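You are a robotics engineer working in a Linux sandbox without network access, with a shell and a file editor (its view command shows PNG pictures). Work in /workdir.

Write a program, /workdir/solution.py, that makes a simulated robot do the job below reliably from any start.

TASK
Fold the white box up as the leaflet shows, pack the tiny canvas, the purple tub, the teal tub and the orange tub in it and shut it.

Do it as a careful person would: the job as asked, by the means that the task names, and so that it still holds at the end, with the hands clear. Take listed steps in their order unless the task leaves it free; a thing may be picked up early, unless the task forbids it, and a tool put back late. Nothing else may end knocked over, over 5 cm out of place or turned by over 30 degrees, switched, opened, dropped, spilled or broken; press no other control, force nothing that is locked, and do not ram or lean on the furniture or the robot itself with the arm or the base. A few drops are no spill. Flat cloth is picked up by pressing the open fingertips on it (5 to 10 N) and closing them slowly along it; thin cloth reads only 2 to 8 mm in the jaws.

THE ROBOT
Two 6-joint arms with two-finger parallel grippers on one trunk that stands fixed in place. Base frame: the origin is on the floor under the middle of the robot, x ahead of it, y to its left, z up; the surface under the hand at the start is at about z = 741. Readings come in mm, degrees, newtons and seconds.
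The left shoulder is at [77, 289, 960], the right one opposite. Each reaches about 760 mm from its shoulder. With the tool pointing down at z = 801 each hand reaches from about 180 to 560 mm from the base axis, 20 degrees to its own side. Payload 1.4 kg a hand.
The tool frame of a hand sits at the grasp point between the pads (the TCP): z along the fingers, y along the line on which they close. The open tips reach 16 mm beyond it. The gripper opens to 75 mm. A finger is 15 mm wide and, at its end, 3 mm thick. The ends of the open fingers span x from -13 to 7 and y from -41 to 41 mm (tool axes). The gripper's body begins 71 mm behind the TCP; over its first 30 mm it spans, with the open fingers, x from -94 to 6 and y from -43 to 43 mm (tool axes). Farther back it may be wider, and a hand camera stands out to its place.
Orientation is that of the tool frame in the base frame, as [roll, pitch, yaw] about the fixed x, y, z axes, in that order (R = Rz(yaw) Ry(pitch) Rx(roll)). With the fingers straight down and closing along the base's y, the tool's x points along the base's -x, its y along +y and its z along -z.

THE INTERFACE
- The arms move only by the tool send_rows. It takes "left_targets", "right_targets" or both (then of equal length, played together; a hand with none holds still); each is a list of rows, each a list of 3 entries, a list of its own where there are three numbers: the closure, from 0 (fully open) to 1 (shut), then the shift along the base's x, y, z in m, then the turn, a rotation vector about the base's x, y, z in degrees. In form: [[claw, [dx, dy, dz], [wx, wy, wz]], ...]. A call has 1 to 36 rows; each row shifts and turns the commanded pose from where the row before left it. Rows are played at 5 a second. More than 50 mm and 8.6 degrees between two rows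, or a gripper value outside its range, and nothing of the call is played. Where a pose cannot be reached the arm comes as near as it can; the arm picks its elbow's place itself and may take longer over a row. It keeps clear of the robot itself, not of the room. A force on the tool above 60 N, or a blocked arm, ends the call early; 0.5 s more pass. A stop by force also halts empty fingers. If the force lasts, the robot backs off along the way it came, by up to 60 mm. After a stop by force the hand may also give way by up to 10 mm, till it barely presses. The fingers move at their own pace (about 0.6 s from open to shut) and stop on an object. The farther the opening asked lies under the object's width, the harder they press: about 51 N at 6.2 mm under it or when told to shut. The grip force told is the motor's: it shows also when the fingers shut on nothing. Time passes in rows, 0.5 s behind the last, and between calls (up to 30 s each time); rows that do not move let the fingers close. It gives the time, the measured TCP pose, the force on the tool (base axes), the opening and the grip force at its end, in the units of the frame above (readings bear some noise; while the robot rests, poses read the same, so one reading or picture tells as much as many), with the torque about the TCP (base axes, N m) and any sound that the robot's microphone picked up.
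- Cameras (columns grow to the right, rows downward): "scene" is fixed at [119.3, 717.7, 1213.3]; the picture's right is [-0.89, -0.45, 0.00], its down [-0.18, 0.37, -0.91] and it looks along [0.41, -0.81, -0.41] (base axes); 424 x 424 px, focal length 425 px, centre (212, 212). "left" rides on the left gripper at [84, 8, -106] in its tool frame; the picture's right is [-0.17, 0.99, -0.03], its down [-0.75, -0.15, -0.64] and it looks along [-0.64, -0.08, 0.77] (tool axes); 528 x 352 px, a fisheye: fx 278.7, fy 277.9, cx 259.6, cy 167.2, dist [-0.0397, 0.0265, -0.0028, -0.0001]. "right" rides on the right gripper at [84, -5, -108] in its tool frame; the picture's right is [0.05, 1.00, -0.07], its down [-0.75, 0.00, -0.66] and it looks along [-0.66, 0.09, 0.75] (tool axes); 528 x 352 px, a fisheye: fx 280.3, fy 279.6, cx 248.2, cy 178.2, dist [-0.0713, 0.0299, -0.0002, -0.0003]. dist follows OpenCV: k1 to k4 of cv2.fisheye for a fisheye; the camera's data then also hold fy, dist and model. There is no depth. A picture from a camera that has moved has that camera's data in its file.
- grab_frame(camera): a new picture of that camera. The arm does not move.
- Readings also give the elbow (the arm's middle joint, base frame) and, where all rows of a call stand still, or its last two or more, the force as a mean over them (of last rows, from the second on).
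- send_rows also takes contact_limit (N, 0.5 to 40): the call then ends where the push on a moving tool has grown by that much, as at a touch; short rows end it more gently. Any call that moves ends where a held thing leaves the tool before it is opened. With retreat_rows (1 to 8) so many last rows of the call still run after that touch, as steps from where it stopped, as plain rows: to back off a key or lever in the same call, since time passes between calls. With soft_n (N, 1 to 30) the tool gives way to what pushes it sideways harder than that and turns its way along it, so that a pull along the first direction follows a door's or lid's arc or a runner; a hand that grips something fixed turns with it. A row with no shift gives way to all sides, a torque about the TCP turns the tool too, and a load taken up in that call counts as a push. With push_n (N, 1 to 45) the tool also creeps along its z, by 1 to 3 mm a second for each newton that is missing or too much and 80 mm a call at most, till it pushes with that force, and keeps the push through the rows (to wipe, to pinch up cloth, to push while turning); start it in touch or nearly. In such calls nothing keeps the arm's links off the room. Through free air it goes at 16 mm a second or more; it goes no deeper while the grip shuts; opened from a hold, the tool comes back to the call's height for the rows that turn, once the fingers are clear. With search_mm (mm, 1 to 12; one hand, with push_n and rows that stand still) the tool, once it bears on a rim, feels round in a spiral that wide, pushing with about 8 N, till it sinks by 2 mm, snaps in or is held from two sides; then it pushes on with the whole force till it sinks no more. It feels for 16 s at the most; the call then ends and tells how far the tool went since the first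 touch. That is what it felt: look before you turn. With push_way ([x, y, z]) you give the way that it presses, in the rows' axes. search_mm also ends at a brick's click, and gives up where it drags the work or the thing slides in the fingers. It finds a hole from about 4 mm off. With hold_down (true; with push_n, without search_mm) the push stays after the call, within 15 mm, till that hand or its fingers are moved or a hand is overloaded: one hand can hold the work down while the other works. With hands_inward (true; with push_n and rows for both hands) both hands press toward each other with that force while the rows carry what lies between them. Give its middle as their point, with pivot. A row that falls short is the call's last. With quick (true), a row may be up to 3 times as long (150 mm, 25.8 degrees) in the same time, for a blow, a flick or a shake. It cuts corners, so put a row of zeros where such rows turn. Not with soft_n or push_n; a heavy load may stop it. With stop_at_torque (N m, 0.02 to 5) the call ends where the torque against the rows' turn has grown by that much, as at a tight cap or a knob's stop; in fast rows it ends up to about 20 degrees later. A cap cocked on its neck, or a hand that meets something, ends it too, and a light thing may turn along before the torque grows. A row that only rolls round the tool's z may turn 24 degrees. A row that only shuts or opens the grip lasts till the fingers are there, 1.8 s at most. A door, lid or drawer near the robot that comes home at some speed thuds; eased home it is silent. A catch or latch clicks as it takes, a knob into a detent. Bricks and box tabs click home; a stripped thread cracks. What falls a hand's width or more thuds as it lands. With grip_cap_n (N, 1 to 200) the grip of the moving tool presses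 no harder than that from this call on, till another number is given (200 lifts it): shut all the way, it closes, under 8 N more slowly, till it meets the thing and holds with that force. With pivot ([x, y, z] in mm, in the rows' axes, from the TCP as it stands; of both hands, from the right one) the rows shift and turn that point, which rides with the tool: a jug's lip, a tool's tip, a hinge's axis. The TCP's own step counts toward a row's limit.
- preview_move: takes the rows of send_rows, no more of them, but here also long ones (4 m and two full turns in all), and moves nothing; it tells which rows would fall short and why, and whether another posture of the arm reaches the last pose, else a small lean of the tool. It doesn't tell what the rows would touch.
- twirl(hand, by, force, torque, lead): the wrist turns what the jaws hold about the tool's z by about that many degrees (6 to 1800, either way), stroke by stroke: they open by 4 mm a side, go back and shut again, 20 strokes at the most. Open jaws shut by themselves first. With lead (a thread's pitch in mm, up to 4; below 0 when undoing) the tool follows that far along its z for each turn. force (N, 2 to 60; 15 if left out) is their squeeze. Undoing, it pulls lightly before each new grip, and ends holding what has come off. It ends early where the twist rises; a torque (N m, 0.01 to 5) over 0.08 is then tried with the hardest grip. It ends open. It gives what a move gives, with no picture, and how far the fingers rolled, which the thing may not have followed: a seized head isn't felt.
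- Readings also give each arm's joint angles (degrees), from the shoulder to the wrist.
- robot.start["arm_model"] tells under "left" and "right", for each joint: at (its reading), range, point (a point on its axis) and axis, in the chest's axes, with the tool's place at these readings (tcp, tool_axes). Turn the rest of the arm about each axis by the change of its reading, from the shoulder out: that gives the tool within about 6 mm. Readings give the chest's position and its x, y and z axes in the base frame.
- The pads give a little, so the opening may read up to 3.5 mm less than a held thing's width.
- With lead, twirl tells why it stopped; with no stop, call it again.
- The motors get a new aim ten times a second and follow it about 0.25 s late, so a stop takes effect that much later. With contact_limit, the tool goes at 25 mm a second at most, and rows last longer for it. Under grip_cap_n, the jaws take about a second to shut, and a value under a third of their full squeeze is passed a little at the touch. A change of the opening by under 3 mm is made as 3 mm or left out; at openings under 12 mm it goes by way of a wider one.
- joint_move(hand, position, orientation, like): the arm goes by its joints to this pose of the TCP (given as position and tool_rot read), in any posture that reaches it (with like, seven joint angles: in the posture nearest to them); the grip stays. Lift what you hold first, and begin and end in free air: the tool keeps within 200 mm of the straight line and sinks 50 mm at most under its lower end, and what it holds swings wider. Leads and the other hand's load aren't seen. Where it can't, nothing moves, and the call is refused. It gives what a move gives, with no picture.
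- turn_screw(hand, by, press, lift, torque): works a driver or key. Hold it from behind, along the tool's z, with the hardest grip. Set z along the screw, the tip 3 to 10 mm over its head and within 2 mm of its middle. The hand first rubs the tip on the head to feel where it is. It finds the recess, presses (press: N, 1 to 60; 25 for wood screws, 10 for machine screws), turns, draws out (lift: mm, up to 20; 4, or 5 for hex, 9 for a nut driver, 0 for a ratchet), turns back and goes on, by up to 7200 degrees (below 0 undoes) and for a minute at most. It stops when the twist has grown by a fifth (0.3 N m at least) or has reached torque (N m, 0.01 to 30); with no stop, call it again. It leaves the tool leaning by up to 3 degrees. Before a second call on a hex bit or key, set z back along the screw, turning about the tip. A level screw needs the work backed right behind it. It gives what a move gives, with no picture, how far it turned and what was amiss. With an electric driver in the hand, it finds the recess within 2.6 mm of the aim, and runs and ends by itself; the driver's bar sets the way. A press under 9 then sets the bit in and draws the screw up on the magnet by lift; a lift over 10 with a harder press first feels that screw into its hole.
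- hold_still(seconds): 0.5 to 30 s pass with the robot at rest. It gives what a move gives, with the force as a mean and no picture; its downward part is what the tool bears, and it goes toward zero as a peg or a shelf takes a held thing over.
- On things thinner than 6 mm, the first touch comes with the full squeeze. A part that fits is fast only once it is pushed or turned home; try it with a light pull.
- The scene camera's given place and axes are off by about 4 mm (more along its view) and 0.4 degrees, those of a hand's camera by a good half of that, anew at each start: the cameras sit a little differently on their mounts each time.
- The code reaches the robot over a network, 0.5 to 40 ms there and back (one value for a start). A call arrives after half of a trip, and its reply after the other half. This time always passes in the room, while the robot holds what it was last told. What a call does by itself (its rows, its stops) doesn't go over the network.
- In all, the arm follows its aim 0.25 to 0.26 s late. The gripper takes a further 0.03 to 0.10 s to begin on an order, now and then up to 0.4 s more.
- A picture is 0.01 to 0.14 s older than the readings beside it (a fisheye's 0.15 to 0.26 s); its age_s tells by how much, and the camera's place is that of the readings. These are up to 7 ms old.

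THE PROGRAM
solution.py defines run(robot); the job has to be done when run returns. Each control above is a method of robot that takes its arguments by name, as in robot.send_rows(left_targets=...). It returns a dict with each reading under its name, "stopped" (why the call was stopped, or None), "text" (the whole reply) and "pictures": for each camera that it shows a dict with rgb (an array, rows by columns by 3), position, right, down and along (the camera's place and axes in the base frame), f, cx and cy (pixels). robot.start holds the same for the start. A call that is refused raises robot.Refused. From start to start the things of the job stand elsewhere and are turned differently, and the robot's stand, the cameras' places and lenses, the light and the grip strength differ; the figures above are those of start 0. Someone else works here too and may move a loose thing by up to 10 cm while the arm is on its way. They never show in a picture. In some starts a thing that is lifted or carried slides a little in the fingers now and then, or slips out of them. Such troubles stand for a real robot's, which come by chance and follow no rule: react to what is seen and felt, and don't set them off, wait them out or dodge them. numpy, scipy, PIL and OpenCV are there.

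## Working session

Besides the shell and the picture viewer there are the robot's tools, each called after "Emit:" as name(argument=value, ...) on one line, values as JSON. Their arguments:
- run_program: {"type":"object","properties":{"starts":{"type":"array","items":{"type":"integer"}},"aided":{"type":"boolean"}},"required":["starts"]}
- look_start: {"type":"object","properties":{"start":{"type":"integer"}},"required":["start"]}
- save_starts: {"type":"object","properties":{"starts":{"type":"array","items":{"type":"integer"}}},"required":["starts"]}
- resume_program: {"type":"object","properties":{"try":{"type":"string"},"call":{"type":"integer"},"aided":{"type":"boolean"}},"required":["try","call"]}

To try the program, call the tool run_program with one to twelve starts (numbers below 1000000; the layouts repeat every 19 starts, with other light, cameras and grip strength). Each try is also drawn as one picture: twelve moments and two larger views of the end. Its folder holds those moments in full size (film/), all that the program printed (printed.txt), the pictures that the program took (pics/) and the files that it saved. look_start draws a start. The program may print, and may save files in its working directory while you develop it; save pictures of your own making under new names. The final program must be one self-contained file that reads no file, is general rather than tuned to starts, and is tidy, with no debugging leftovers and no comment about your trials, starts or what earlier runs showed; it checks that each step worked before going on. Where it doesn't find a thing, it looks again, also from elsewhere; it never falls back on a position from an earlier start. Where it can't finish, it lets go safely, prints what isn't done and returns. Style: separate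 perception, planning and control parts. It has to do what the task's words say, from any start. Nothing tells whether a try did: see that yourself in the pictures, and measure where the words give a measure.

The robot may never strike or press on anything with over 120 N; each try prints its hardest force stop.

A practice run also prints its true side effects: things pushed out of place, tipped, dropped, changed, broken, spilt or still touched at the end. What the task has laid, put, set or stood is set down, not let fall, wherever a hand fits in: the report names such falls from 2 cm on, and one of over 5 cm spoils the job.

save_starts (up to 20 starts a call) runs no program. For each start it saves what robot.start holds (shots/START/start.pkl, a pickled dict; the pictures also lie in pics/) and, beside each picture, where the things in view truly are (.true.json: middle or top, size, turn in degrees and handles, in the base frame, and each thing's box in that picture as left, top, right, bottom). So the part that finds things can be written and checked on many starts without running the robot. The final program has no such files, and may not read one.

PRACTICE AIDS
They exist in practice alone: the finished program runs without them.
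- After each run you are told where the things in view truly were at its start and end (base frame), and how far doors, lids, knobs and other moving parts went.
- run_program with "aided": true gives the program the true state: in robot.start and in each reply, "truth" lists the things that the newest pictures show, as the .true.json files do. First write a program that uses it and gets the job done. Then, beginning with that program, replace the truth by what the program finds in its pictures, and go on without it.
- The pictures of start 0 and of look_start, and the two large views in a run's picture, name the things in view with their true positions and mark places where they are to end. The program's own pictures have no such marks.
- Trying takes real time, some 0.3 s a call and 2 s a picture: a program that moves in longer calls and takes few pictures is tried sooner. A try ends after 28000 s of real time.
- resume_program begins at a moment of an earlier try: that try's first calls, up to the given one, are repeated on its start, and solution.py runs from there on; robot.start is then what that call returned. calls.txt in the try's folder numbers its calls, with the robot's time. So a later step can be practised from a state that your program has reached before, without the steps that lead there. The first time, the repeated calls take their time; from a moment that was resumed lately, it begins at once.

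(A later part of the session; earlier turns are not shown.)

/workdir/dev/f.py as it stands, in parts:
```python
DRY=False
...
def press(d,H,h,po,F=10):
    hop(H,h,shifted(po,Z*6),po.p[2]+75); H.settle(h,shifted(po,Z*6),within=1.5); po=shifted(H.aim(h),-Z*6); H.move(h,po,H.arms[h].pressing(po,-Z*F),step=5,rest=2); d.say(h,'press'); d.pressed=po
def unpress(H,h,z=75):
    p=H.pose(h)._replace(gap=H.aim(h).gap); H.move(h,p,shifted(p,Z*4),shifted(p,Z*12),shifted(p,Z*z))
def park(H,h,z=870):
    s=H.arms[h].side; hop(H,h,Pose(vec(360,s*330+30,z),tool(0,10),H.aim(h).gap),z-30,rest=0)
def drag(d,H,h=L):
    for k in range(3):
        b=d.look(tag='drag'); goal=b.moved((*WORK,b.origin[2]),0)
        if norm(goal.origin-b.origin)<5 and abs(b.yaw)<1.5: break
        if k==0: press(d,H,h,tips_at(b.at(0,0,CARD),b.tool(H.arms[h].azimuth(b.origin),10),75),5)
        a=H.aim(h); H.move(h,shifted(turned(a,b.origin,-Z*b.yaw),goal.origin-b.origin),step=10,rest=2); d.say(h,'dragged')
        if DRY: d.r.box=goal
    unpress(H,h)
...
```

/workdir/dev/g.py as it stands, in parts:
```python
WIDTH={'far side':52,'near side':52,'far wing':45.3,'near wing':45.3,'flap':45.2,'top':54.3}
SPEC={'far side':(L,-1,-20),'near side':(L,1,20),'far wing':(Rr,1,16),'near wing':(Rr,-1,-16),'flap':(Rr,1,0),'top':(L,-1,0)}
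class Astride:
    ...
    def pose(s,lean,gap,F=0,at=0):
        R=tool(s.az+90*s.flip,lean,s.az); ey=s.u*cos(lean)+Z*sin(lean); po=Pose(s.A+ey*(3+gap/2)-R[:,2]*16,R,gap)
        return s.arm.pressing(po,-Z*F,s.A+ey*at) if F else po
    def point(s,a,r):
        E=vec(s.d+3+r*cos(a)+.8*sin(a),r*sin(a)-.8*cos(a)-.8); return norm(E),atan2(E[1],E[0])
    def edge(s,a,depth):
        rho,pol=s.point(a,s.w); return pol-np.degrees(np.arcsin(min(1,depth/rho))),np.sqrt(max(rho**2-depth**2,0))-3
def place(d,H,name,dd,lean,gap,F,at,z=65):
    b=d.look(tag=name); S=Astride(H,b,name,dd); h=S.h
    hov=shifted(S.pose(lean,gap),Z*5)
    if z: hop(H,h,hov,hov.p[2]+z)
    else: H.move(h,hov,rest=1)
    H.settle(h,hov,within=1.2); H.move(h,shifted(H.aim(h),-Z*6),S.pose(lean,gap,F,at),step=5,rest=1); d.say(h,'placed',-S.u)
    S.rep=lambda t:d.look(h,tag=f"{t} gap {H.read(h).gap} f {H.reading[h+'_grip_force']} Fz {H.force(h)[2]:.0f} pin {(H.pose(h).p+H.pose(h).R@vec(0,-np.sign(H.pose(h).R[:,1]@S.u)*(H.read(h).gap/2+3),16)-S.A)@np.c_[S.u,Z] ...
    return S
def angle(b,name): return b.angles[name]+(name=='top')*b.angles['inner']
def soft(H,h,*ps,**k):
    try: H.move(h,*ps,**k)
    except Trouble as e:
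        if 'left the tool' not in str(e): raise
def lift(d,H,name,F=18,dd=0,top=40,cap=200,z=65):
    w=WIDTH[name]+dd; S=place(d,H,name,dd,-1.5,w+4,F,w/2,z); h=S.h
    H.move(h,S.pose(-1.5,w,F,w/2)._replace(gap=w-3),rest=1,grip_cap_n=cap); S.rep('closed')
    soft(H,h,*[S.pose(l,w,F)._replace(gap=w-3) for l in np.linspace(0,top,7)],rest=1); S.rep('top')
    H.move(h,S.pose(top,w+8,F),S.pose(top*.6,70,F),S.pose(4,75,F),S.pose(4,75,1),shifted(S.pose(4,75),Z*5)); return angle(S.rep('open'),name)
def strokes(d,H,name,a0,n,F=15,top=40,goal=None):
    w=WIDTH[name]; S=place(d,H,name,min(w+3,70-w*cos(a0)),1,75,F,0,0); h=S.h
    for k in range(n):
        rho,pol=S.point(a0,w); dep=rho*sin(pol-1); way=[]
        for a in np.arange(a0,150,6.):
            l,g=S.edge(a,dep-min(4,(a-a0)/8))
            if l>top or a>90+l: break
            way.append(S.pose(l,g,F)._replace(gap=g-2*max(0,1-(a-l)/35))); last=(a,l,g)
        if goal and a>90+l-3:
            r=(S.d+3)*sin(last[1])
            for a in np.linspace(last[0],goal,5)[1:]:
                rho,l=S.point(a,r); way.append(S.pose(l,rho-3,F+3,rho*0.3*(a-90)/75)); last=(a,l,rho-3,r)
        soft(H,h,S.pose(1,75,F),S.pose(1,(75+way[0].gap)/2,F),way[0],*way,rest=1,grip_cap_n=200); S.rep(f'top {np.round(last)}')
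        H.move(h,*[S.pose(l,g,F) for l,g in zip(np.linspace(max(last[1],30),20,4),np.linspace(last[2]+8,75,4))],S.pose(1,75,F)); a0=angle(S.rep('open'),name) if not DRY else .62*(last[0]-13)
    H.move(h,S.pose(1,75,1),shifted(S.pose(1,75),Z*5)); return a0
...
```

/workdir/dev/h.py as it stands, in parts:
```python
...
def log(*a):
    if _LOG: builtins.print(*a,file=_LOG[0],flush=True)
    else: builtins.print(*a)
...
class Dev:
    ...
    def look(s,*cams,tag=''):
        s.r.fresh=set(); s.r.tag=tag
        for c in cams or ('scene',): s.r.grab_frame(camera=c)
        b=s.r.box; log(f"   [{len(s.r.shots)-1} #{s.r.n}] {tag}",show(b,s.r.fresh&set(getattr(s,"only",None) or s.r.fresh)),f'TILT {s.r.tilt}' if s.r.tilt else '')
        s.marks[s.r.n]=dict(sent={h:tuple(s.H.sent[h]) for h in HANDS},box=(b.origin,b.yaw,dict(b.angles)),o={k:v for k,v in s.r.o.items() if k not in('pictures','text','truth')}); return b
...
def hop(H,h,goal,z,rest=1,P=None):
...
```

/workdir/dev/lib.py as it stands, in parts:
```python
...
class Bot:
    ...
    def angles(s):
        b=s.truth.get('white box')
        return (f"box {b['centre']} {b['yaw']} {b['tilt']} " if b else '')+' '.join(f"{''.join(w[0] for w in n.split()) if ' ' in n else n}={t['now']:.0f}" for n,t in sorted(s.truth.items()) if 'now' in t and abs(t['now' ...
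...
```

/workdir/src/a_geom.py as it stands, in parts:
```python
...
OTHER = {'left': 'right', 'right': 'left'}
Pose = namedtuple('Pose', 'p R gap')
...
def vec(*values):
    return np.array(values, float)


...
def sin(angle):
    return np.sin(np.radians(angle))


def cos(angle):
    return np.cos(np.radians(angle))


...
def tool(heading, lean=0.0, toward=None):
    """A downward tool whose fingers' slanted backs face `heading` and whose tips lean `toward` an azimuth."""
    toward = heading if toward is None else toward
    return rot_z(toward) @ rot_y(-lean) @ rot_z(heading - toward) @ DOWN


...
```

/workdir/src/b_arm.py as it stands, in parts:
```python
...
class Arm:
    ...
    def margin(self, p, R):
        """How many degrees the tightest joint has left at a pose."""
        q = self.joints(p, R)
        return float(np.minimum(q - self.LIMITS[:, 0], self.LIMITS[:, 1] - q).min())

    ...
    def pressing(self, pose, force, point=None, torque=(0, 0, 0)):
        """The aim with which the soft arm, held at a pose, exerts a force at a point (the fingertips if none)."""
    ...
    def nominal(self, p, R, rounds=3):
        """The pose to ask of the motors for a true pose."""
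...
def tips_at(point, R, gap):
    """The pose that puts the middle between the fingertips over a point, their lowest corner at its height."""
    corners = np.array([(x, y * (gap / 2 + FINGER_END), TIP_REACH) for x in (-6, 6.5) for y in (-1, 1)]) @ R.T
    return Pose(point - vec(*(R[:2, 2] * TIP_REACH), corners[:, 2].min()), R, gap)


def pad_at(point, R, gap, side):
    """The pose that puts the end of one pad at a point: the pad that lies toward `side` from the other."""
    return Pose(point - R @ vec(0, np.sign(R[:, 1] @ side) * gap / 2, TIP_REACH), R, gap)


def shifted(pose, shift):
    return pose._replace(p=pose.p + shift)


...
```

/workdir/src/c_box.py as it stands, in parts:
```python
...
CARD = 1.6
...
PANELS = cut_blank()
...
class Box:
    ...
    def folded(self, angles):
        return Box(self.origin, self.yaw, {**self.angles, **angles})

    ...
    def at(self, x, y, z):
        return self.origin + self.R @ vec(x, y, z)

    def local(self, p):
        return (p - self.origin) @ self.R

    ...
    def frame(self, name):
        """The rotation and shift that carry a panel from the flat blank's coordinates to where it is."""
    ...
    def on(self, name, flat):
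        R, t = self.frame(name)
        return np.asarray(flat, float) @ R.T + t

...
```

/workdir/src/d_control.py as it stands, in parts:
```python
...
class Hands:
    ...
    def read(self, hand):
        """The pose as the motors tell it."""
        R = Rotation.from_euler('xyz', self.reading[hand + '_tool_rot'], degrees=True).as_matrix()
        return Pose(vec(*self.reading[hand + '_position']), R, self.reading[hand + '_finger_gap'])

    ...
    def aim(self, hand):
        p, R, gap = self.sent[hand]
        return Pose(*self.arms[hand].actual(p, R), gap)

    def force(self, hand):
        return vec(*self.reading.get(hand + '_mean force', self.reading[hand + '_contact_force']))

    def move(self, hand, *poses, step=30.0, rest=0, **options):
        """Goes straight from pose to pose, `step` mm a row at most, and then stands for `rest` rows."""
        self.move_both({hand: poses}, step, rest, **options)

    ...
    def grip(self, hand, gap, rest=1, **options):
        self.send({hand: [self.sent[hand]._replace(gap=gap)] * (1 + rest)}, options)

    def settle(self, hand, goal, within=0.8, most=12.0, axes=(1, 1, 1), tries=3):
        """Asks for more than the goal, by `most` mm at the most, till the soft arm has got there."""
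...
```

Emit:
resume_program(try="017_start11", call=11, aided=true)

```text
start 11: the program ran to its end; ended at 271 s after 221 calls; force stops 0; side effects: none; picture: runs/027_start11/film.png
truly, at the start (base frame, mm): white box middle [379.0, 136.0, 748.0], turned -178.0 degrees; tiny canvas middle [520.0, -329.0, 756.0], turned -7.0 degrees; white box inside top [380.0, 135.0, 749.0], turned -178.0 degrees; purple tub middle [561.0, 151.0, 763.0], turned 79.0 degrees; teal tub middle [564.0, -135.0, 763.0], turned 59.0 degrees; orange tub middle [572.0, 44.0, 763.0], turned -57.0 degrees; white box right side middle [267.0, 133.0, 748.0], turned to -0.0 degrees (shut 90.0, open 0.0); white box right back ear middle [271.0, 28.0, 748.0], turned to 0.0 degrees (shut 90.0, open 0.0); white box back wall middle [382.0, 30.0, 748.0], turned to -0.0 degrees (shut 90.0, open 0.0); white box right front ear middle [265.0, 239.0, 748.0], turned to -0.0 degrees (shut 90.0, open 0.0); white box front wall middle [376.0, 242.0, 748.0], turned to -0.0 degrees (shut 90.0, open 0.0); white box right lid wing middle [283.0, -78.0, 748.0], turned to 0.0 degrees (shut 90.0, open 0.0); white box lid flap middle [388.0, -170.0, 748.0], turned to 0.0 degrees (shut 90.0, open 0.0); white box wall top middle [376.0, 270.0, 748.0], turned to -0.0 degrees (shut 90.0, open 0.0); white box lid middle [385.0, -72.0, 748.0], turned to 0.0 degrees (shut 90.0, open 0.0); white box left side middle [492.0, 139.0, 748.0], turned to -0.0 degrees (shut 90.0, open 0.0)
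truly, at the end (base frame, mm): white box middle [386.0, 76.0, 748.0], turned -175.0 degrees; tiny canvas middle [520.0, -329.0, 756.0], turned -7.0 degrees; white box inside top [386.0, 75.0, 749.0], turned -175.0 degrees; purple tub middle [561.0, 151.0, 763.0], turned 79.0 degrees; teal tub middle [569.0, -139.0, 768.0], turned 88.0 degrees; orange tub middle [572.0, 44.0, 763.0], turned -57.0 degrees; white box left lid wing middle [497.0, -127.0, 765.0], turned to 53.5 degrees (shut 90.0, open 0.0); white box lid middle [403.0, -131.0, 748.0], turned to 0.0 degrees (shut 90.0, open 0.0); white box lid flap middle [409.0, -209.0, 770.0], turned to 82.5 degrees (shut 90.0, open 0.0); white box left back ear middle [490.0, -21.0, 772.0], turned to -1.0 degrees (shut 90.0, open 0.0); white box back wall middle [395.0, -29.0, 748.0], turned to -0.0 degrees (shut 90.0, open 0.0); white box inner wall middle [373.0, 238.0, 748.0], turned to -0.0 degrees (shut 90.0, open 0.0); white box right lid wing middle [306.0, -142.0, 762.0], turned to 42.5 degrees (shut 90.0, open 0.0); white box wall top middle [376.0, 210.0, 748.0], turned to -0.0 degrees (shut 90.0, open 0.0); white box front wall middle [378.0, 182.0, 748.0], turned to 0.0 degrees (shut 90.0, open 0.0); white box left front ear middle [473.0, 190.0, 772.0], turned to -1.0 degrees (shut 90.0, open 0.0)
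truly, parts that move: white box right side turns from 90 (shut) to 0 (open) degrees: -0 at the start, -0 to 98.1 on the way, 51.3 at the end; white box right back ear turns from 90 (shut) to 0 (open) degrees: 0 at the start, 0 to 0.1 on the way, 0.1 at the end; white box back wall turns from 90 (shut) to 0 (open) degrees: -0 at the start, -0.1 to 1.2 on the way, -0 at the end; white box right front ear turns from 90 (shut) to 0 (open) degrees: -0 at the start, -0 to -0 on the way, 0 at the end; white box front wall turns from 90 (shut) to 0 (open) degrees: -0 at the start, -0 to 0.2 on the way, 0 at the end; white box right lid wing turns from 90 (shut) to 0 (open) degrees: 0 at the start, 0 to 88.1 on the way, 42.5 at the end; white box lid flap turns from 90 (shut) to 0 (open) degrees: 0 at the start, 0 to 162 on the way, 82.5 at the end; white box wall top turns from 90 (shut) to 0 (open) degrees: -0 at the start, -0 to -0 on the way, -0 at the end
```

```bash
cd /workdir/dev; ./lg | sed 's/ 747\]/]/g; s/placed.*gap [0-9.]* |\[\([0-9]*\) #\([0-9]*\)\] closed/closed/'
```

```text
 [0 #13] far side [369.8 65.2] 0.4 
#18 t=22 closed gap 51.0 f 10.8 Fz 23 pin [-2 -1.1] [370.4 65.5] 0.3 |[2 #22] top gap 47.9 f 0.1 Fz 20 pin [2.5 -1.5] [369.1 64.7] 0.4 fs=4 TILT 4 |[3 #24] open gap 75.0 f 0.1 Fz -0 pin [0.2 4.5] [367 66.5] 0.8 fs=12 |[4 #25] far side [367 66.5] 0.8 fs=12 
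#28 t=31 placed l aim [71.3 12.3 -13.1] at [64.5 24.1 1.5] F [-1.9 0 18.9] gap 75.0 |[5 #30] top [60 39 63] gap 60.8 f 0.1 Fz 19 pin [-0.5 -0.2] [367 66.5] 0.8 fs=64 |[6 #32] open gap 74.9 f 0.2 Fz 19 pin [-2.1 -0.4] [367 66.5] 0.8 fs=29 |[7 #34] top [77 37 55] gap 54.0 f 0.0 Fz 18 pin [-0 -0.4] [368 66.4] 0.8 fs=77 |[8 #36] open gap 74.9 f 0.1 Fz 18 pin [-0.8 0] [368 66.4] 0.8 fs=36 |[9 #38] far side [368 66.5] 0.8 fs=36 
#41 t=46 placed l aim [62.4 12.3 -12.7] at [55.5 23.3 1.3] F [-1.1 -0.2 21.2] gap 75.0 |[10 #43] top [96 38 49] gap 47.9 f 0.0 Fz 14 pin [1.5 0.4] [368 66.3] 0.8 fs=94 |[11 #45] open gap 74.8 f 0.0 Fz 19 pin [0.2 -0.2] [367 65.9] 0.8 fs=46 |[12 #47] far side [367 65.9] 0.8 fs=46 
#50 t=56 placed l aim [56.9 12.3 -12.4] at [50.9 22.5 2] F [1.5 -1.2 19] gap 74.8 |[13 #52] top [145 30 20 21] gap 20.4 f 0.1 Fz 16 pin [4.2 -0.4] [368.1 65.7] 0.8 fs=138 |[14 #54] open gap 74.8 f 0.1 Fz 18 pin [1.2 -0] [366.8 65.5] 0.9 fs=70 |[15 #57] near side [366.1 65.6] 0.9 
#60 t=71 closed gap 51.7 f 14.2 Fz 18 pin [0.7 0.1] [364.7 65.5] 1.1 |[17 #64] top gap 48.2 f 4.4 Fz 19 pin [5 2.2] [366.9 64.9] 0.9 ns=42 |[18 #66] open gap 75.0 f 0.1 Fz -0 pin [0.4 6.5] [367 65.5] 0.8 ns=13 |[19 #67] near side [367 65.5] 0.8 ns=13 
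#71 t=82 placed l aim [-83 16.1 -8.8] at [-64.6 21.9 1.5] F [-1.2 -0.4 19.6] gap 74.9 |[20 #73] top [61 38 62] gap 60.8 f 0.1 Fz 16 pin [2.7 0.8] [366 65.4] 0.8 ns=66 |[21 #75] open gap 75.0 f 0.1 Fz 16 pin [0.6 0.5] [366 65.4] 0.8 ns=30 |[22 #77] top [78 37 54] gap 53.2 f 0.1 Fz 14 pin [6 1.1] [366 64.7] 0.8 ns=75 |[23 #79] open gap 74.3 f 0.0 Fz 20 pin [2.9 -0] [366.7 64.7] 0.8 ns=36 |[24 #81] near side [367 65.4] 0.8 ns=36 
#83 t=95 placed l aim [-74.9 16.1 -9.1] at [-56.8 22.5 2.2] F [0.3 0.7 15.3] gap 74.6 |[25 #85] top [96 38 49] gap 48.4 f 0.1 Fz 14 pin [4.9 1.3] [380.2 62.4] 0.1 ns=78 |[26 #87] open gap 74.6 f 0.2 Fz 20 pin [1.8 -0.1] [380.6 62.7] 0.2 ns=38 |[27 #89] near side [380.7 62.7] 0.1 ns=38 
#91 t=105 placed l aim [-74.1 16.2 -9.7] at [-56.9 23.5 1.6] F [0.1 -0.9 20.8] gap 74.6 |[28 #93] top [104 40 44] gap 43.1 f 0.0 Fz 16 pin [7.2 1.6] [384 61.7] 0.0 ns=98 |[29 #95] open gap 74.3 f 0.0 Fz 19 pin [4.2 -0.2] [384 61.7] 0.0 ns=52 |[30 #99] flap [384.6 62.5] -0.2 
#102 t=121 closed gap 44.0 f 11.0 Fz 27 pin [1 0.3] [384.3 61.5] -0.1 |[32 #106] top gap 42.8 f 5.6 Fz 20 pin [3.6 1.5] [384.3 61.5] -0.1 flap=43 |[33 #108] open gap 75.0 f 0.1 Fz 0 pin [0.9 3.5] [384.3 61.5] -0.1 flap=16 |[34 #109] flap [384.3 61.5] -0.1 flap=16 
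#111 t=129 placed r aim [6.6 -268.2 -9.5] at [-3.3 -256.9 2.3] F [0.3 -0.3 21.8] gap 74.9 |[35 #113] top [70 37 58] gap 57.0 f 0.0 Fz 19 pin [2.4 0.6] [384.5 61.9] -0.2 flap=69 |[36 #115] open gap 74.9 f 0.1 Fz 22 pin [0.5 0.8] [384.5 61.9] -0.2 flap=32 |[37 #117] top [92 38 47] gap 46.3 f 0.0 Fz 15 pin [6.1 1.3] [384.9 69.6] -0.1 flap=74 |[38 #119] open gap 74.8 f 0.0 Fz 24 pin [4.2 0.1] [384.9 69.6] -0.1 flap=35 |[39 #121] flap [384.8 70.5] -0.1 flap=35 
#124 t=145 placed r aim [6.4 -262 -9.8] at [-2 -250.7 2.3] F [1.7 -0.3 21.6] gap 74.9 |[40 #126] top [113 40 38] gap 36.8 f 0.0 Fz 18 pin [4.6 0.8] [384.9 69.6] -0.1 flap=111 |[41 #128] open gap 74.8 f 0.1 Fz 21 pin [2.7 0.5] [384.9 69.6] -0.1 flap=55 |[42 #130] flap [384.8 70.5] -0.1 flap=55 
#133 t=156 placed r aim [6.2 -251.1 -10] at [-1.9 -238.6 2.2] F [-0.8 -0.1 19.8] gap 75.0 |[43 #135] top [160 8 32 14] gap 31.1 f 0.0 Fz 25 pin [2.9 -0.1] [385.9 67.6] -0.4 flap=162 |[44 #137] open gap 74.8 f 0.1 Fz 18 pin [1.2 0.6] [385.7 67.6] -0.3 flap=83 |[45 #140] near wing [385.7 67.6] -0.3 
#143 t=171 closed gap 44.2 f 8.4 Fz 27 pin [2.2 0.6] [385 67.5] -0.4 |[47 #147] top gap 40.9 f 9.6 Fz 22 pin [4.5 2.2] [385.5 67.9] -0.3 nw=42 |[48 #149] open gap 74.6 f 0.1 Fz -1 pin [0.7 6.1] [385.5 67.6] -0.3 nw=13 |[49 #150] near wing [385.5 67.6] -0.3 nw=13 
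#155 t=182 placed r aim [-74.6 -217.9 -8.5] at [-59 -227.7 1.8] F [-0.9 1.1 24] gap 74.6 |[50 #157] top [67 38 59] gap 59.4 f 0.0 Fz 17 pin [4 0.7] [385.4 68.5] 0.2 nw=20 |[51 #159] open gap 74.9 f 0.0 Fz 24 pin [2.2 0.9] [385.4 68.5] 0.2 nw=20 |[52 #161] top [74 37 56] gap 55.2 f 0.1 Fz 17 pin [5.6 1] [384 68.6] 0.0 nw=20 |[53 #163] open gap 74.8 f 0.0 Fz 21 pin [4.1 0.8] [384 68.6] 0.0 nw=20 |[54 #165] near wing [384.2 68.5] 0.1 nw=20 
#168 t=198 placed r aim [-73.1 -217.9 -8.6] at [-55.8 -227.9 2.6] F [-1.2 0.4 21.5] gap 74.9 |[55 #170] top [80 40 55] gap 54.0 f 0.0 Fz 16 pin [4.6 1.6] [393.9 75.3] 3.1 nw=32 |[56 #172] open gap 74.8 f 0.1 Fz 23 pin [3.1 0.6] [393.9 75.3] 3.1 nw=32 |[57 #174] near wing [394.5 74.5] 3.3 nw=32 
#179 t=211 placed r aim [-70.5 -217.7 -9.6] at [-53.3 -226.4 1.9] F [0.3 0.8 21.8] gap 74.9 |[58 #181] top [98 38 47] gap 46.5 f 0.2 Fz 16 pin [6 1] [395.5 76.2] 4.1 nw=88 |[59 #183] open gap 74.9 f 0.2 Fz 23 pin [4.9 0.1] [395.5 76.2] 4.1 nw=43 |[60 #186] far wing [396 76] 4.3 
#189 t=225 closed gap 45.2 f 16.1 Fz 24 pin [-2.8 -2] [396.2 76] 4.2 fw=1 |[62 #193] top gap 42.8 f 10.3 Fz 20 pin [-3 -2.6] [396.2 76] 4.2 fw=44 |[63 #195] open gap 74.8 f 0.1 Fz 16 pin [8.5 18.6] [398 76.1] 4.3 fw=18 |[64 #196] far wing [398 76.1] 4.3 fw=18 
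#201 t=237 placed r aim [59.3 -214.5 -14] at [86 -229.2 8.8] F [-4.8 -0.2 26.4] gap 75.0 |[65 #203] top [72 36 58] gap 56.8 f 0.1 Fz 13 pin [4.7 -0] [386.1 76] 4.7 fw=18 |[66 #205] open gap 74.8 f 0.0 Fz 19 pin [3.2 -0.8] [384.8 76] 4.7 fw=18 |[67 #207] top [72 36 58] gap 56.6 f 0.0 Fz 15 pin [3.3 -0.9] [385.6 76] 4.7 fw=18 |[68 #209] open gap 74.6 f 0.1 Fz 20 pin [3.5 -1.1] [385.5 76.2] 4.7 fw=18 |[69 #211] far wing [385.3 76] 4.6 fw=18 
#213 t=252 placed r aim [59.4 -214.5 -13.4] at [54.6 -225.8 0.9] F [2.6 0.8 21] gap 74.6 |[70 #215] top [72 36 58] gap 57.3 f 0.0 Fz 20 pin [-0.6 -1] [385.7 76] 4.7 fw=73 |[71 #217] open gap 74.5 f 0.0 Fz 19 pin [-0.8 -0.5] [385.7 76] 4.7 fw=34 |[72 #219] far wing [385.6 76] 4.6 fw=34 
#223 t=263 placed r aim [53.9 -214.5 -13.1] at [48.1 -226 1.4] F [1.1 0.2 19.6] gap 74.5 |[73 #225] top [106 39 42] gap 40.9 f 0.0 Fz 17 pin [-0.5 -0.8] [386.3 76.3] 4.6 fw=108 |[74 #227] open gap 74.9 f 0.0 Fz 19 pin [-0.1 -0.4] [386.3 76.3] 4.6 fw=54 |[77 #232] [386.3 76.3] 4.6 flap=82 ffe=-1 fbe=-1 fw=54 nw=42 
```

```bash
cd /workdir/dev; python3 sheet.py 022 "[16,17,27,28]" 0.8; cp ../v/s.png ../v/s1.png; python3 sheet.py last "[75,76,77]" 0.8
```

```text
(no output)
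```

View /workdir/v/s1.png

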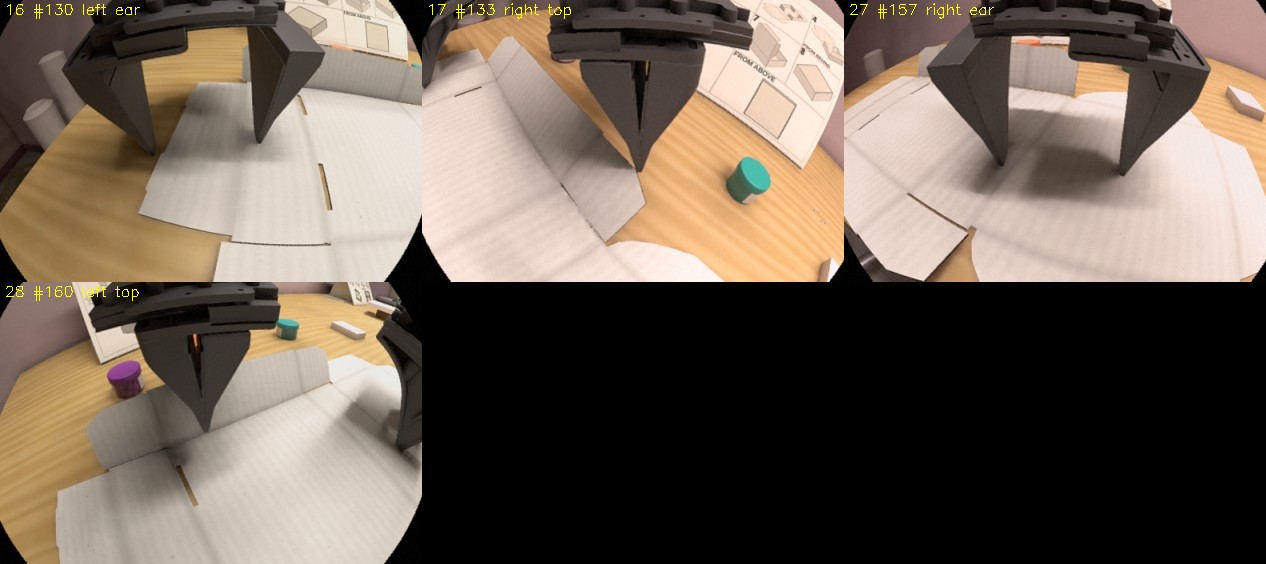

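```bash
cd /workdir/dev; python3 - <<'EOF'
s=open('g.py').read()
s=s[:s.index('def strokes')]+'''def most_lean(S,F):
    for top in range(56,28,-4):
        if min(S.arm.margin(*S.arm.nominal(*S.pose(top,g,F)[:2])) for g in (30,60))>3: return top
    return 28
def stroke(d,H,name,a0,goal,F=18,z=0,hold=10):
    w=WIDTH[name]; S=place(d,H,name,min(w+3,70-w*cos(a0)),0,75,F,0,z); h=S.h; top=most_lean(S,F)
    rho,pol=S.point(a0,w); dep=rho*sin(pol); way=[]
    for a in np.arange(a0,150,6.):
        l,g=S.edge(a,dep-np.clip((a-max(a0,50))/3.5,0,9))
        if l>top or a>90+l or a>goal: break
        way.append(S.pose(l,g,F)._replace(gap=g-np.clip((70-a)/10,0,3))); last=(a,l,g)
    full=a>90+l-3 and last[0]<goal
    if full:
        r=(S.d+3)*sin(last[1])
        for a in np.linspace(last[0],goal,5)[1:]:
            rho,l=S.point(a,r); way.append(S.pose(l,rho-3,F+3,rho*0.3*(a-90)/75)); last=(a,l,rho-3,r)
    soft(H,h,way[0],*way,rest=hold if full else 1,grip_cap_n=200); S.rep(f'top {np.round(last)}')
    H.move(h,*[S.pose(l,g,F) for l,g in zip(np.linspace(max(last[1],30),20,6),np.linspace(last[2]+4,75,6))],S.pose(1,75,F),S.pose(1,75,1),shifted(S.pose(1,75),Z*5)); return angle(d.look(h),name) if not DRY else .56*(last[0]-12)
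def finish(d,H,name,goal,need,z=65):
    a=angle(d.r.box,name)
    for t in range(6):
        if a>=need: break
        a=stroke(d,H,name,a,goal,z=z*(t==0))
    h=SPEC[name][0]; H.move(h,shifted(H.aim(h),Z*65))
def ear(d,H,name,h,flip,goal=155,F=7):
    b=d.look(tag=name); s=1 if 'far' in name else -1; e=1 if 'front' in name else -1; sn=name.split()[0]+' side'; arm=H.arms[h]
    def P(a,side,gap,F=0):
        c=b.folded({name:a,sn:side}); M,_=c.frame(name); zt=-s*M[:,0]; xt=flip*e*M[:,1]; R=np.c_[xt,np.cross(zt,xt),zt]
        po=Pose(c.on(name,(s*136.8,e*110,.8)),R,gap)
        return arm.pressing(po,-Z*F,b.at(s*86,e*15,0)) if F else po
    a0,s0=b.angles[name],b.angles[sn]
    over=shifted(P(a0,s0,40),Z*35); hop(H,h,over,over.p[2]); H.move(h,P(a0,s0,40),rest=1); H.settle(h,P(a0,s0,40),within=1.5); H.grip(h,0); log('gap',H.read(h).gap)
    A=[a for a in np.linspace(a0,goal,12)]; n=next((i for i,a in enumerate(A) if arm.margin(*arm.nominal(*P(a,88,0,F)[:2]))<3),12); A=A[:n]
    soft(H,h,*[P(a,88,0,F) for a in A],rest=5); d.look(h,tag=f'top {A[-1]:.0f} {H.read(h).gap} {H.force(h)}')
    back=.56*(A[-1]-12); soft(H,h,*[P(a,86,0,F) for a in np.linspace(A[-1],back,5)],P(back,s0+4,0)); H.grip(h,30); H.move(h,shifted(H.aim(h),Z*35)); d.look(h,tag='rest')
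'''
open('g.py','w').write(s)
EOF
cat > x1.py <<'EOF'
START=11; RESUME=(27,232)
def main(d,H):
    for n,goal,need in (('far wing',165,84),('near wing',165,84),('near side',148,72),('far side',148,74)):
        if n=='near side': park(H,Rr)
        d.only=[n]; finish(d,H,n,goal,need)
    d.only=[n for n in PANELS if 'side' in n or 'ear' in n]
    ear(d,H,'far front ear',L,1); ear(d,H,'near front ear',L,-1); ear(d,H,'near back ear',L,-1); park(H,L); ear(d,H,'far back ear',Rr,1)
    d.only=None; d.look('scene',L,Rr)
EOF
./mx f.py g.py x1.py | head
```

```text
calls
262
ERR (Trouble('the left hand cannot reach [485. 169. 832.]'), [528, 679, 669, 523, 378, 381, 406])

plan hop left clearance -195
```

Emit:
resume_program(try="027_start11", call=232, aided=true)

```text
start 11: the program ran to its end; ended at 360 s after 55 calls; force stops 0; side effects: none; picture: runs/028_start11/film.png
truly, at the start (base frame, mm): white box middle [379.0, 136.0, 748.0], turned -178.0 degrees; tiny canvas middle [520.0, -329.0, 756.0], turned -7.0 degrees; white box inside top [380.0, 135.0, 749.0], turned -178.0 degrees; purple tub middle [561.0, 151.0, 763.0], turned 79.0 degrees; teal tub middle [564.0, -135.0, 763.0], turned 59.0 degrees; orange tub middle [572.0, 44.0, 763.0], turned -57.0 degrees; white box right side middle [267.0, 133.0, 748.0], turned to -0.0 degrees (shut 90.0, open 0.0); white box right back ear middle [271.0, 28.0, 748.0], turned to 0.0 degrees (shut 90.0, open 0.0); white box back wall middle [382.0, 30.0, 748.0], turned to -0.0 degrees (shut 90.0, open 0.0); white box right front ear middle [265.0, 239.0, 748.0], turned to -0.0 degrees (shut 90.0, open 0.0); white box front wall middle [376.0, 242.0, 748.0], turned to -0.0 degrees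 (shut 90.0, open 0.0); white box right lid wing middle [283.0, -78.0, 748.0], turned to 0.0 degrees (shut 90.0, open 0.0); white box lid flap middle [388.0, -170.0, 748.0], turned to 0.0 degrees (shut 90.0, open 0.0); white box wall top middle [376.0, 270.0, 748.0], turned to -0.0 degrees (shut 90.0, open 0.0); white box lid middle [385.0, -72.0, 748.0], turned to 0.0 degrees (shut 90.0, open 0.0); white box left side middle [492.0, 139.0, 748.0], turned to -0.0 degrees (shut 90.0, open 0.0)
truly, at the end (base frame, mm): white box middle [403.0, 63.0, 748.0], turned -166.0 degrees; tiny canvas middle [520.0, -329.0, 756.0], turned -7.0 degrees; white box inside top [403.0, 62.0, 749.0], turned -166.0 degrees; purple tub middle [561.0, 151.0, 763.0], turned 79.0 degrees; teal tub middle [569.0, -139.0, 768.0], turned 88.0 degrees; orange tub middle [572.0, 44.0, 763.0], turned -57.0 degrees; white box left front ear middle [444.0, 163.0, 779.0], turned to 70.1 degrees (shut 90.0, open 0.0); white box front wall middle [377.0, 166.0, 748.0], turned to 0.0 degrees (shut 90.0, open 0.0); white box left side middle [492.0, 85.0, 774.0], turned to 77.9 degrees (shut 90.0, open 0.0); white box wall top middle [370.0, 193.0, 748.0], turned to -0.0 degrees (shut 90.0, open 0.0); white box inner wall middle [363.0, 220.0, 748.0], turned to -0.0 degrees (shut 90.0, open 0.0); white box right front ear middle [288.0, 144.0, 773.0], turned to 0.2 degrees (shut 90.0, open 0.0); white box right lid wing middle [374.0, -162.0, 769.0], turned to 89.0 degrees (shut 90.0, open 0.0); white box lid flap middle [473.0, -215.0, 770.0], turned to 82.5 degrees (shut 90.0, open 0.0); white box right side middle [314.0, 41.0, 774.0], turned to 77.3 degrees (shut 90.0, open 0.0); white box left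 back ear middle [518.0, -16.0, 773.0], turned to -1.2 degrees (shut 90.0, open 0.0)
truly, parts that move: white box right side turns from 90 (shut) to 0 (open) degrees: -0 at the start, -0 to 142.2 on the way, 77.3 at the end; white box right back ear turns from 90 (shut) to 0 (open) degrees: 0 at the start, -9.1 to 0.1 on the way, 0.1 at the end; white box back wall turns from 90 (shut) to 0 (open) degrees: -0 at the start, -0.1 to 1.2 on the way, 0 at the end; white box right front ear turns from 90 (shut) to 0 (open) degrees: -0 at the start, -9.2 to 0.2 on the way, 0.2 at the end; white box front wall turns from 90 (shut) to 0 (open) degrees: -0 at the start, -0 to 0.2 on the way, 0 at the end; white box right lid wing turns from 90 (shut) to 0 (open) degrees: 0 at the start, 0 to 160.7 on the way, 89 at the end; white box lid flap turns from 90 (shut) to 0 (open) degrees: 0 at the start, 0 to 162 on the way, 82.5 at the end; white box wall top turns from 90 (shut) to 0 (open) degrees: -0 at the start, -0 to -0 on the way, -0 at the end
```

```bash
cd /workdir/dev; ./lg | sed 's/ 747\]/]/g; s/^#.*placed[^|]*|//'
```

```text
 [0 #233] far wing [386.3 76.3] 4.6 fw=54 
[1 #238] top [165 9 26 18] gap 25.1 f 1.1 Fz 24 pin [-1 -2.3] [388.5 76.7] 4.5 fw=165 |[2 #240] [387.8 76.7] 4.3 fw=91 |[3 #242] near wing [387.8 76.7] 4.3 nw=42 
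[4 #249] top [165 21 14 24] gap 16.0 f 19.4 Fz 27 pin [5 0.9] [385.9 77.2] 4.4 nw=161 |[5 #251] [385.8 77] 4.3 nw=89 |[6 #254] near side [385.8 76.9] 4.3 
[7 #259] top [148 25 23 21] gap 22.7 f 5.9 Fz 20 pin [9.2 1.6] [383.6 75.7] 4.4 ns=142 |[8 #261] [384.9 76.5] 4.3 ns=77 |[9 #263] far side [384.9 76.5] 4.3 fs=69 
[10 #270] top [148 8 42 12] gap 41.7 f 0.1 Fz 24 pin [4.1 -1.2] [386.1 76.5] 4.4 fs=138 |[11 #272] [385.7 76.8] 4.3 fs=78 |[12 #274] far front ear [385.7 76.8] 4.3 fs=78 ffe=-1 fbe=-1 ns=77 nw=89 
gap 1.1 |[13 #282] top 155 1.3 [-1.4 0.5 6.4] [400.8 59] 16.6 fs=87 ffe=140 fbe=-1 ns=77 nw=89 |[14 #286] rest [403 63] 14.1 fs=78 ffe=70 fbe=-1 ns=77 nw=89 |[15 #287] near front ear [403 63] 14.1 fs=78 ffe=70 fbe=-1 ns=77 nw=89 
plan hop left clearance -204
ERR (Trouble('the left hand cannot reach [299 133 839]'), [528, 679, 669, 523, 378, 381, 406])
```

```bash
cd /workdir/dev; python3 - <<'EOF'
s=open('g.py').read()
s=s[:s.index('def ear(')]+'''def ear(d,H,name,h,flip,goal=155,a_s=35):
    b=d.look(tag=name); s=1 if 'far' in name else -1; e=1 if 'front' in name else -1; sn=name.split()[0]+' side'; arm=H.arms[h]
    def P(a,side,gap):
        return Pose(b.folded({name:a,sn:side}).on(name,(s*136.8,e*110,.8)),b.tool(e*(s*max(a,a_s)-90*flip)),gap)
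    a0,s0=b.angles[name],b.angles[sn]
    over=shifted(P(a0,s0,60),Z*30); hop(H,h,over,over.p[2]); H.move(h,P(a0,s0,60),P((a0+a_s)/2,s0,30),P(a_s,85,0),step=15,rest=2); log('gap',H.read(h).gap)
    A=[a for a in np.linspace(a_s,goal,12)]; n=next((i for i,a in enumerate(A) if arm.margin(*arm.nominal(*P(a,88,0)[:2]))<3),12); A=A[:n]
    soft(H,h,*[P(a,88,0) for a in A],rest=8); d.look(h,tag=f'top {A[-1]:.0f} {H.read(h).gap} {H.force(h)}')
    back=.58*(A[-1]-12); soft(H,h,*[P(a,86,0) for a in np.linspace(A[-1],back+10,5)]); H.grip(h,30); H.move(h,shifted(H.aim(h),Z*30)); d.look(h,tag='rest')
def hold(d,H,h,y):
    b=d.look(); press(d,H,h,tips_at(b.at(0,y,CARD),b.tool(0,10),0),15)
def front(d,H,h=L):
    b=d.look(tag='front'); m0=angle(b,'top')
    def P(f,m,back=0):
        c=b.folded({'front':f,'top':m/2,'inner':m/2}); n=-c.frame('inner')[0][:,2]
        T=c.on('inner',(0,186,0))+b.R@vec(0,back-3,-16) if f+m<70 else c.on('inner',(0,170,0))+n*np.interp(m,(60,150),(3.5,0))
        T[2]=max(T[2],b.origin[2]+5); lean=min(40,.4*(180-m)); t=b.local(T)
        gap=0 if f<40 else min(70,(80.5+np.interp(m,(60,110),(25,0))-t[1])/cos(lean))
        return pad_at(T,b.tool(0,lean,-90),gap,-b.R@Y)
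    st=P(0,m0,22); hop(H,h,st,st.p[2]+60); H.settle(h,st,within=1.5); H.move(h,P(0,m0),step=8); d.look(h,tag='under')
    last=(0,m0)
    for nxt in ((22,45),(55,55),(88,60),(90,90),(90,125),(90,155),(90,178)):
        soft(H,h,*[P(*fm) for fm in np.linspace(last,nxt,4)[1:]],step=10); last=nxt; d.look(h,tag=f'{nxt} {H.force(h)} {H.read(h).gap}')
    H.grip(h,0,rest=3); d.look(h,OTHER[h],tag=f'pinch {H.read(h).gap}'); H.grip(h,30); H.move(h,shifted(H.aim(h),Z*55)); d.look(h,OTHER[h],tag='rest')
'''
open('g.py','w').write(s)
EOF
cat > x1.py <<'EOF'
START=11; RESUME=(28,274)
def main(d,H):
    d.only=[n for n in PANELS if 'side' in n or 'ear' in n]
    drag(d,H); hold(d,H,L,112); ear(d,H,'far back ear',Rr,1); ear(d,H,'near back ear',Rr,-1); unpress(H,L)
    hold(d,H,Rr,-165); ear(d,H,'far front ear',L,1); ear(d,H,'near front ear',L,-1); unpress(H,Rr)
    d.only+=['front','top','inner']
    a=lift(d,H,'top',top=46)+12*DRY; a=stroke(d,H,'top',a,90); H.move(L,shifted(H.aim(L),Z*50))
    hold(d,H,Rr,-35); front(d,H)
    d.only=None; d.look('scene',L,Rr)
EOF
./mx f.py g.py x1.py | head
```

```text
call 296 arm gap -14 body 70 [357.6 178.5 757.3] [297.8  20.  801.6]
call 298 arm gap -13 body 70 [357.6 178.5 757.3] [313.5  -9.4 802.2]
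call 360 arm gap -6 body 74 [369.8 137.8 781.1] [361.1  22.2 754.2]
call 362 arm gap -6 body 74 [369.8 137.8 781.1] [361.1  22.2 754.2]
call 365 arm gap -6 body 74 [369.8 137.8 781.1] [361.1  22.2 754.2]
call 366 arm gap -19 body 74 [370.1 138.2 836.5] [361.1  22.2 754.2]
calls
371
```

```bash
cd /workdir/dev; sed -i 's/b.tool(0,10),0),15)/b.tool(0,25,-90*H.arms[h].side),0),15)/' g.py; sed -i 's/hold(d,H,L,112)/hold(d,H,L,125)/; s/hold(d,H,Rr,-35)/hold(d,H,Rr,-45)/' x1.py; ./mx f.py g.py x1.py | head
```

```text
calls
371
```

Emit:
resume_program(try="028_start11", call=274, aided=true)

```text
start 11: the program ran to its end; ended at 360 s after 16 calls; force stops 0; side effects: kit box front is still touched; picture: runs/029_start11/film.png
truly, at the start (base frame, mm): white box middle [379.0, 136.0, 748.0], turned -178.0 degrees; tiny canvas middle [520.0, -329.0, 756.0], turned -7.0 degrees; white box inside top [380.0, 135.0, 749.0], turned -178.0 degrees; purple tub middle [561.0, 151.0, 763.0], turned 79.0 degrees; teal tub middle [564.0, -135.0, 763.0], turned 59.0 degrees; orange tub middle [572.0, 44.0, 763.0], turned -57.0 degrees; white box right side middle [267.0, 133.0, 748.0], turned to -0.0 degrees (shut 90.0, open 0.0); white box right back ear middle [271.0, 28.0, 748.0], turned to 0.0 degrees (shut 90.0, open 0.0); white box back wall middle [382.0, 30.0, 748.0], turned to -0.0 degrees (shut 90.0, open 0.0); white box right front ear middle [265.0, 239.0, 748.0], turned to -0.0 degrees (shut 90.0, open 0.0); white box front wall middle [376.0, 242.0, 748.0], turned to -0.0 degrees (shut 90.0, open 0.0); white box right lid wing middle [283.0, -78.0, 748.0], turned to 0.0 degrees (shut 90.0, open 0.0); white box lid flap middle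 [388.0, -170.0, 748.0], turned to 0.0 degrees (shut 90.0, open 0.0); white box wall top middle [376.0, 270.0, 748.0], turned to -0.0 degrees (shut 90.0, open 0.0); white box lid middle [385.0, -72.0, 748.0], turned to 0.0 degrees (shut 90.0, open 0.0); white box left side middle [492.0, 139.0, 748.0], turned to -0.0 degrees (shut 90.0, open 0.0)
truly, at the end (base frame, mm): white box middle [371.0, 65.0, 748.0], turned -177.0 degrees; tiny canvas middle [520.0, -329.0, 756.0], turned -7.0 degrees; white box inside top [371.0, 63.0, 749.0], turned -177.0 degrees; purple tub middle [561.0, 151.0, 763.0], turned 79.0 degrees; teal tub middle [569.0, -139.0, 768.0], turned 88.0 degrees; orange tub middle [572.0, 44.0, 763.0], turned -57.0 degrees; white box wall top middle [364.0, 198.0, 748.0], turned to 0.4 degrees (shut 90.0, open 0.0); white box front wall middle [365.0, 170.0, 748.0], turned to -0.0 degrees (shut 90.0, open 0.0); white box inner wall middle [362.0, 226.0, 748.0], turned to 0.0 degrees (shut 90.0, open 0.0); white box left front ear middle [458.0, 176.0, 773.0], turned to -1.2 degrees (shut 90.0, open 0.0); white box right front ear middle [274.0, 166.0, 773.0], turned to 0.2 degrees (shut 90.0, open 0.0); white box lid flap middle [387.0, -221.0, 770.0], turned to 82.5 degrees (shut 90.0, open 0.0); white box left side middle [463.0, 70.0, 774.0], turned to 77.4 degrees (shut 90.0, open 0.0); white box right side middle [279.0, 60.0, 774.0], turned to 77.2 degrees (shut 90.0, open 0.0); white box right lid wing middle [300.0, -151.0, 769.0], turned to 89.0 degrees (shut 90.0, open 0.0); white box lid middle [382.0, -143.0, 748.0], turned to 0.0 degrees (shut 90.0, open 0.0)
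truly, parts that move: white box right side turns from 90 (shut) to 0 (open) degrees: -0 at the start, -0 to 142.2 on the way, 77.2 at the end; white box right back ear turns from 90 (shut) to 0 (open) degrees: 0 at the start, -9.1 to 0.1 on the way, 0.1 at the end; white box back wall turns from 90 (shut) to 0 (open) degrees: -0 at the start, -0.1 to -0 on the way, -0 at the end; white box right front ear turns from 90 (shut) to 0 (open) degrees: -0 at the start, -9.2 to 0.2 on the way, 0.2 at the end; white box front wall turns from 90 (shut) to 0 (open) degrees: -0 at the start, -0 to 0.1 on the way, -0 at the end; white box right lid wing turns from 90 (shut) to 0 (open) degrees: 0 at the start, 0 to 160.7 on the way, 89 at the end; white box lid flap turns from 90 (shut) to 0 (open) degrees: 0 at the start, 0 to 82.5 on the way, 82.5 at the end; white box wall top turns from 90 (shut) to 0 (open) degrees: -0 at the start, -0 to 0.4 on the way, 0.4 at the end
```

```bash
cd /workdir/dev; ./lg | sed 's/ 747\]/]/g; s/^#.*placed[^|]*|//'
```

```text
 [0 #275] drag [385.7 76.8] 4.3 fs=78 ffe=-1 fbe=-1 ns=77 nw=89 
#278 t=347 press l aim [-4.5 0.9 -3.9] at [-0.3 0.4 3.1] F [1.2 -0.4 11.9] gap 74.9
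#279 t=348 dragged l aim [-21 -9.3 -3.9] at [-8.8 -10.1 3.6] F [2.6 2.1 11.8] gap 74.6 |[1 #280] drag [377.1 68.4] 3.6 fs=77 ffe=-1 fbe=-1 ns=77 
#281 t=350 dragged l aim [-19.2 -4 -3.9] at [-4.7 -7.1 4] F [3.7 1 10.7] gap 74.6 |[2 #282] drag [371.3 64.8] 3.2 fs=77 ffe=-1 fbe=-1 ns=77 
#283 t=351 dragged l aim [-14.4 0.1 -3.9] at [2.9 -5.7 4.2] F [4.4 0.4 10.4] gap 74.6 |[3 #285] [371 64.6] 3.0 fs=77 ffe=-1 fbe=-1 ns=77 
#289 t=360 press l aim [1.2 146 -13.3] at [-1.9 124.9 3.4] F [0.3 -0.4 18.6] gap 0.0 |[4 #290] far back ear [371.1 64.6] 3.0 fs=77 ffe=-1 ns=77 nw=89 
plan hop right clearance -92
ERR (Trouble('the right hand cannot reach [480 -58 835]'), [528, 689, 667, 523, 378, 381, 406])
```

```bash
cd /workdir/dev; sed -i 's/b.tool(e\*(s\*max(a,a_s)-90\*flip)),gap)/b.tool(e*(s*max(a,a_s)-90*flip),12*(s>0),0),gap)/' g.py; sed -i 's/RESUME=(28,274)/RESUME=(29,290)/; s/drag(d,H); hold(d,H,L,125); //' x1.py; ./mx f.py g.py x1.py | head
```

```text
calls
378
```

Emit:
resume_program(try="029_start11", call=290, aided=true)

```text
start 11: the program ran to its end; ended at 488 s after 95 calls; force stops 0; side effects: kit box is still touched; kit box inner is still touched; kit box left back ear is still touched; picture: runs/030_start11/film.png
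truly, at the start (base frame, mm): white box middle [379.0, 136.0, 748.0], turned -178.0 degrees; tiny canvas middle [520.0, -329.0, 756.0], turned -7.0 degrees; white box inside top [380.0, 135.0, 749.0], turned -178.0 degrees; purple tub middle [561.0, 151.0, 763.0], turned 79.0 degrees; teal tub middle [564.0, -135.0, 763.0], turned 59.0 degrees; orange tub middle [572.0, 44.0, 763.0], turned -57.0 degrees; white box right side middle [267.0, 133.0, 748.0], turned to -0.0 degrees (shut 90.0, open 0.0); white box right back ear middle [271.0, 28.0, 748.0], turned to 0.0 degrees (shut 90.0, open 0.0); white box back wall middle [382.0, 30.0, 748.0], turned to -0.0 degrees (shut 90.0, open 0.0); white box right front ear middle [265.0, 239.0, 748.0], turned to -0.0 degrees (shut 90.0, open 0.0); white box front wall middle [376.0, 242.0, 748.0], turned to -0.0 degrees (shut 90.0, open 0.0); white box right lid wing middle [283.0, -78.0, 748.0], turned to 0.0 degrees (shut 90.0, open 0.0); white box lid flap middle [388.0, -170.0, 748.0], turned to 0.0 degrees (shut 90.0, open 0.0); white box wall top middle [376.0, 270.0, 748.0], turned to -0.0 degrees (shut 90.0, open 0.0); white box lid middle [385.0, -72.0, 748.0], turned to 0.0 degrees (shut 90.0, open 0.0); white box left side middle [492.0, 139.0, 748.0], turned to -0.0 degrees (shut 90.0, open 0.0)
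truly, at the end (base frame, mm): white box middle [391.0, 55.0, 748.0], turned -177.0 degrees; tiny canvas middle [520.0, -329.0, 756.0], turned -7.0 degrees; white box inside top [391.0, 54.0, 749.0], turned -177.0 degrees; purple tub middle [561.0, 151.0, 763.0], turned 79.0 degrees; teal tub middle [569.0, -139.0, 768.0], turned 88.0 degrees; orange tub middle [572.0, 44.0, 763.0], turned -57.0 degrees; white box inner wall middle [388.0, 122.0, 814.0], turned to 76.0 degrees (shut 90.0, open 0.0); white box wall top middle [387.0, 145.0, 802.0], turned to 3.0 degrees (shut 90.0, open 0.0); white box right back ear middle [331.0, -29.0, 779.0], turned to 84.0 degrees (shut 90.0, open 0.0); white box back wall middle [396.0, -51.0, 748.0], turned to 0.0 degrees (shut 90.0, open 0.0); white box front wall middle [387.0, 139.0, 774.0], turned to 78.5 degrees (shut 90.0, open 0.0); white box left front ear middle [445.0, 135.0, 775.0], turned to 88.8 degrees (shut 90.0, open 0.0); white box right front ear middle [324.0, 130.0, 779.0], turned to 86.8 degrees (shut 90.0, open 0.0); white box right side middle [300.0, 50.0, 774.0], turned to 78.1 degrees (shut 90.0, open 0.0); white box left back ear middle [456.0, -30.0, 775.0], turned to 67.9 degrees (shut 90.0, open 0.0); white box left side middle [478.0, 59.0, 774.0], turned to 88.4 degrees (shut 90.0, open 0.0)
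truly, parts that move: white box right side turns from 90 (shut) to 0 (open) degrees: -0 at the start, -0 to 89.4 on the way, 78.1 at the end; white box right back ear turns from 90 (shut) to 0 (open) degrees: 0 at the start, 0 to 154 on the way, 84 at the end; white box back wall turns from 90 (shut) to 0 (open) degrees: -0 at the start, -11.1 to 3 on the way, 0 at the end; white box right front ear turns from 90 (shut) to 0 (open) degrees: -0 at the start, -0 to 155 on the way, 86.8 at the end; white box front wall turns from 90 (shut) to 0 (open) degrees: -0 at the start, -12.5 to 91.7 on the way, 78.5 at the end; white box right lid wing turns from 90 (shut) to 0 (open) degrees: 0 at the start, 0 to 89 on the way, 88.9 at the end; white box lid flap turns from 90 (shut) to 0 (open) degrees: 0 at the start, 0 to 82.5 on the way, 82.4 at the end; white box wall top turns from 90 (shut) to 0 (open) degrees: -0 at the start, -12 to 18.5 on the way, 3 at the end
```

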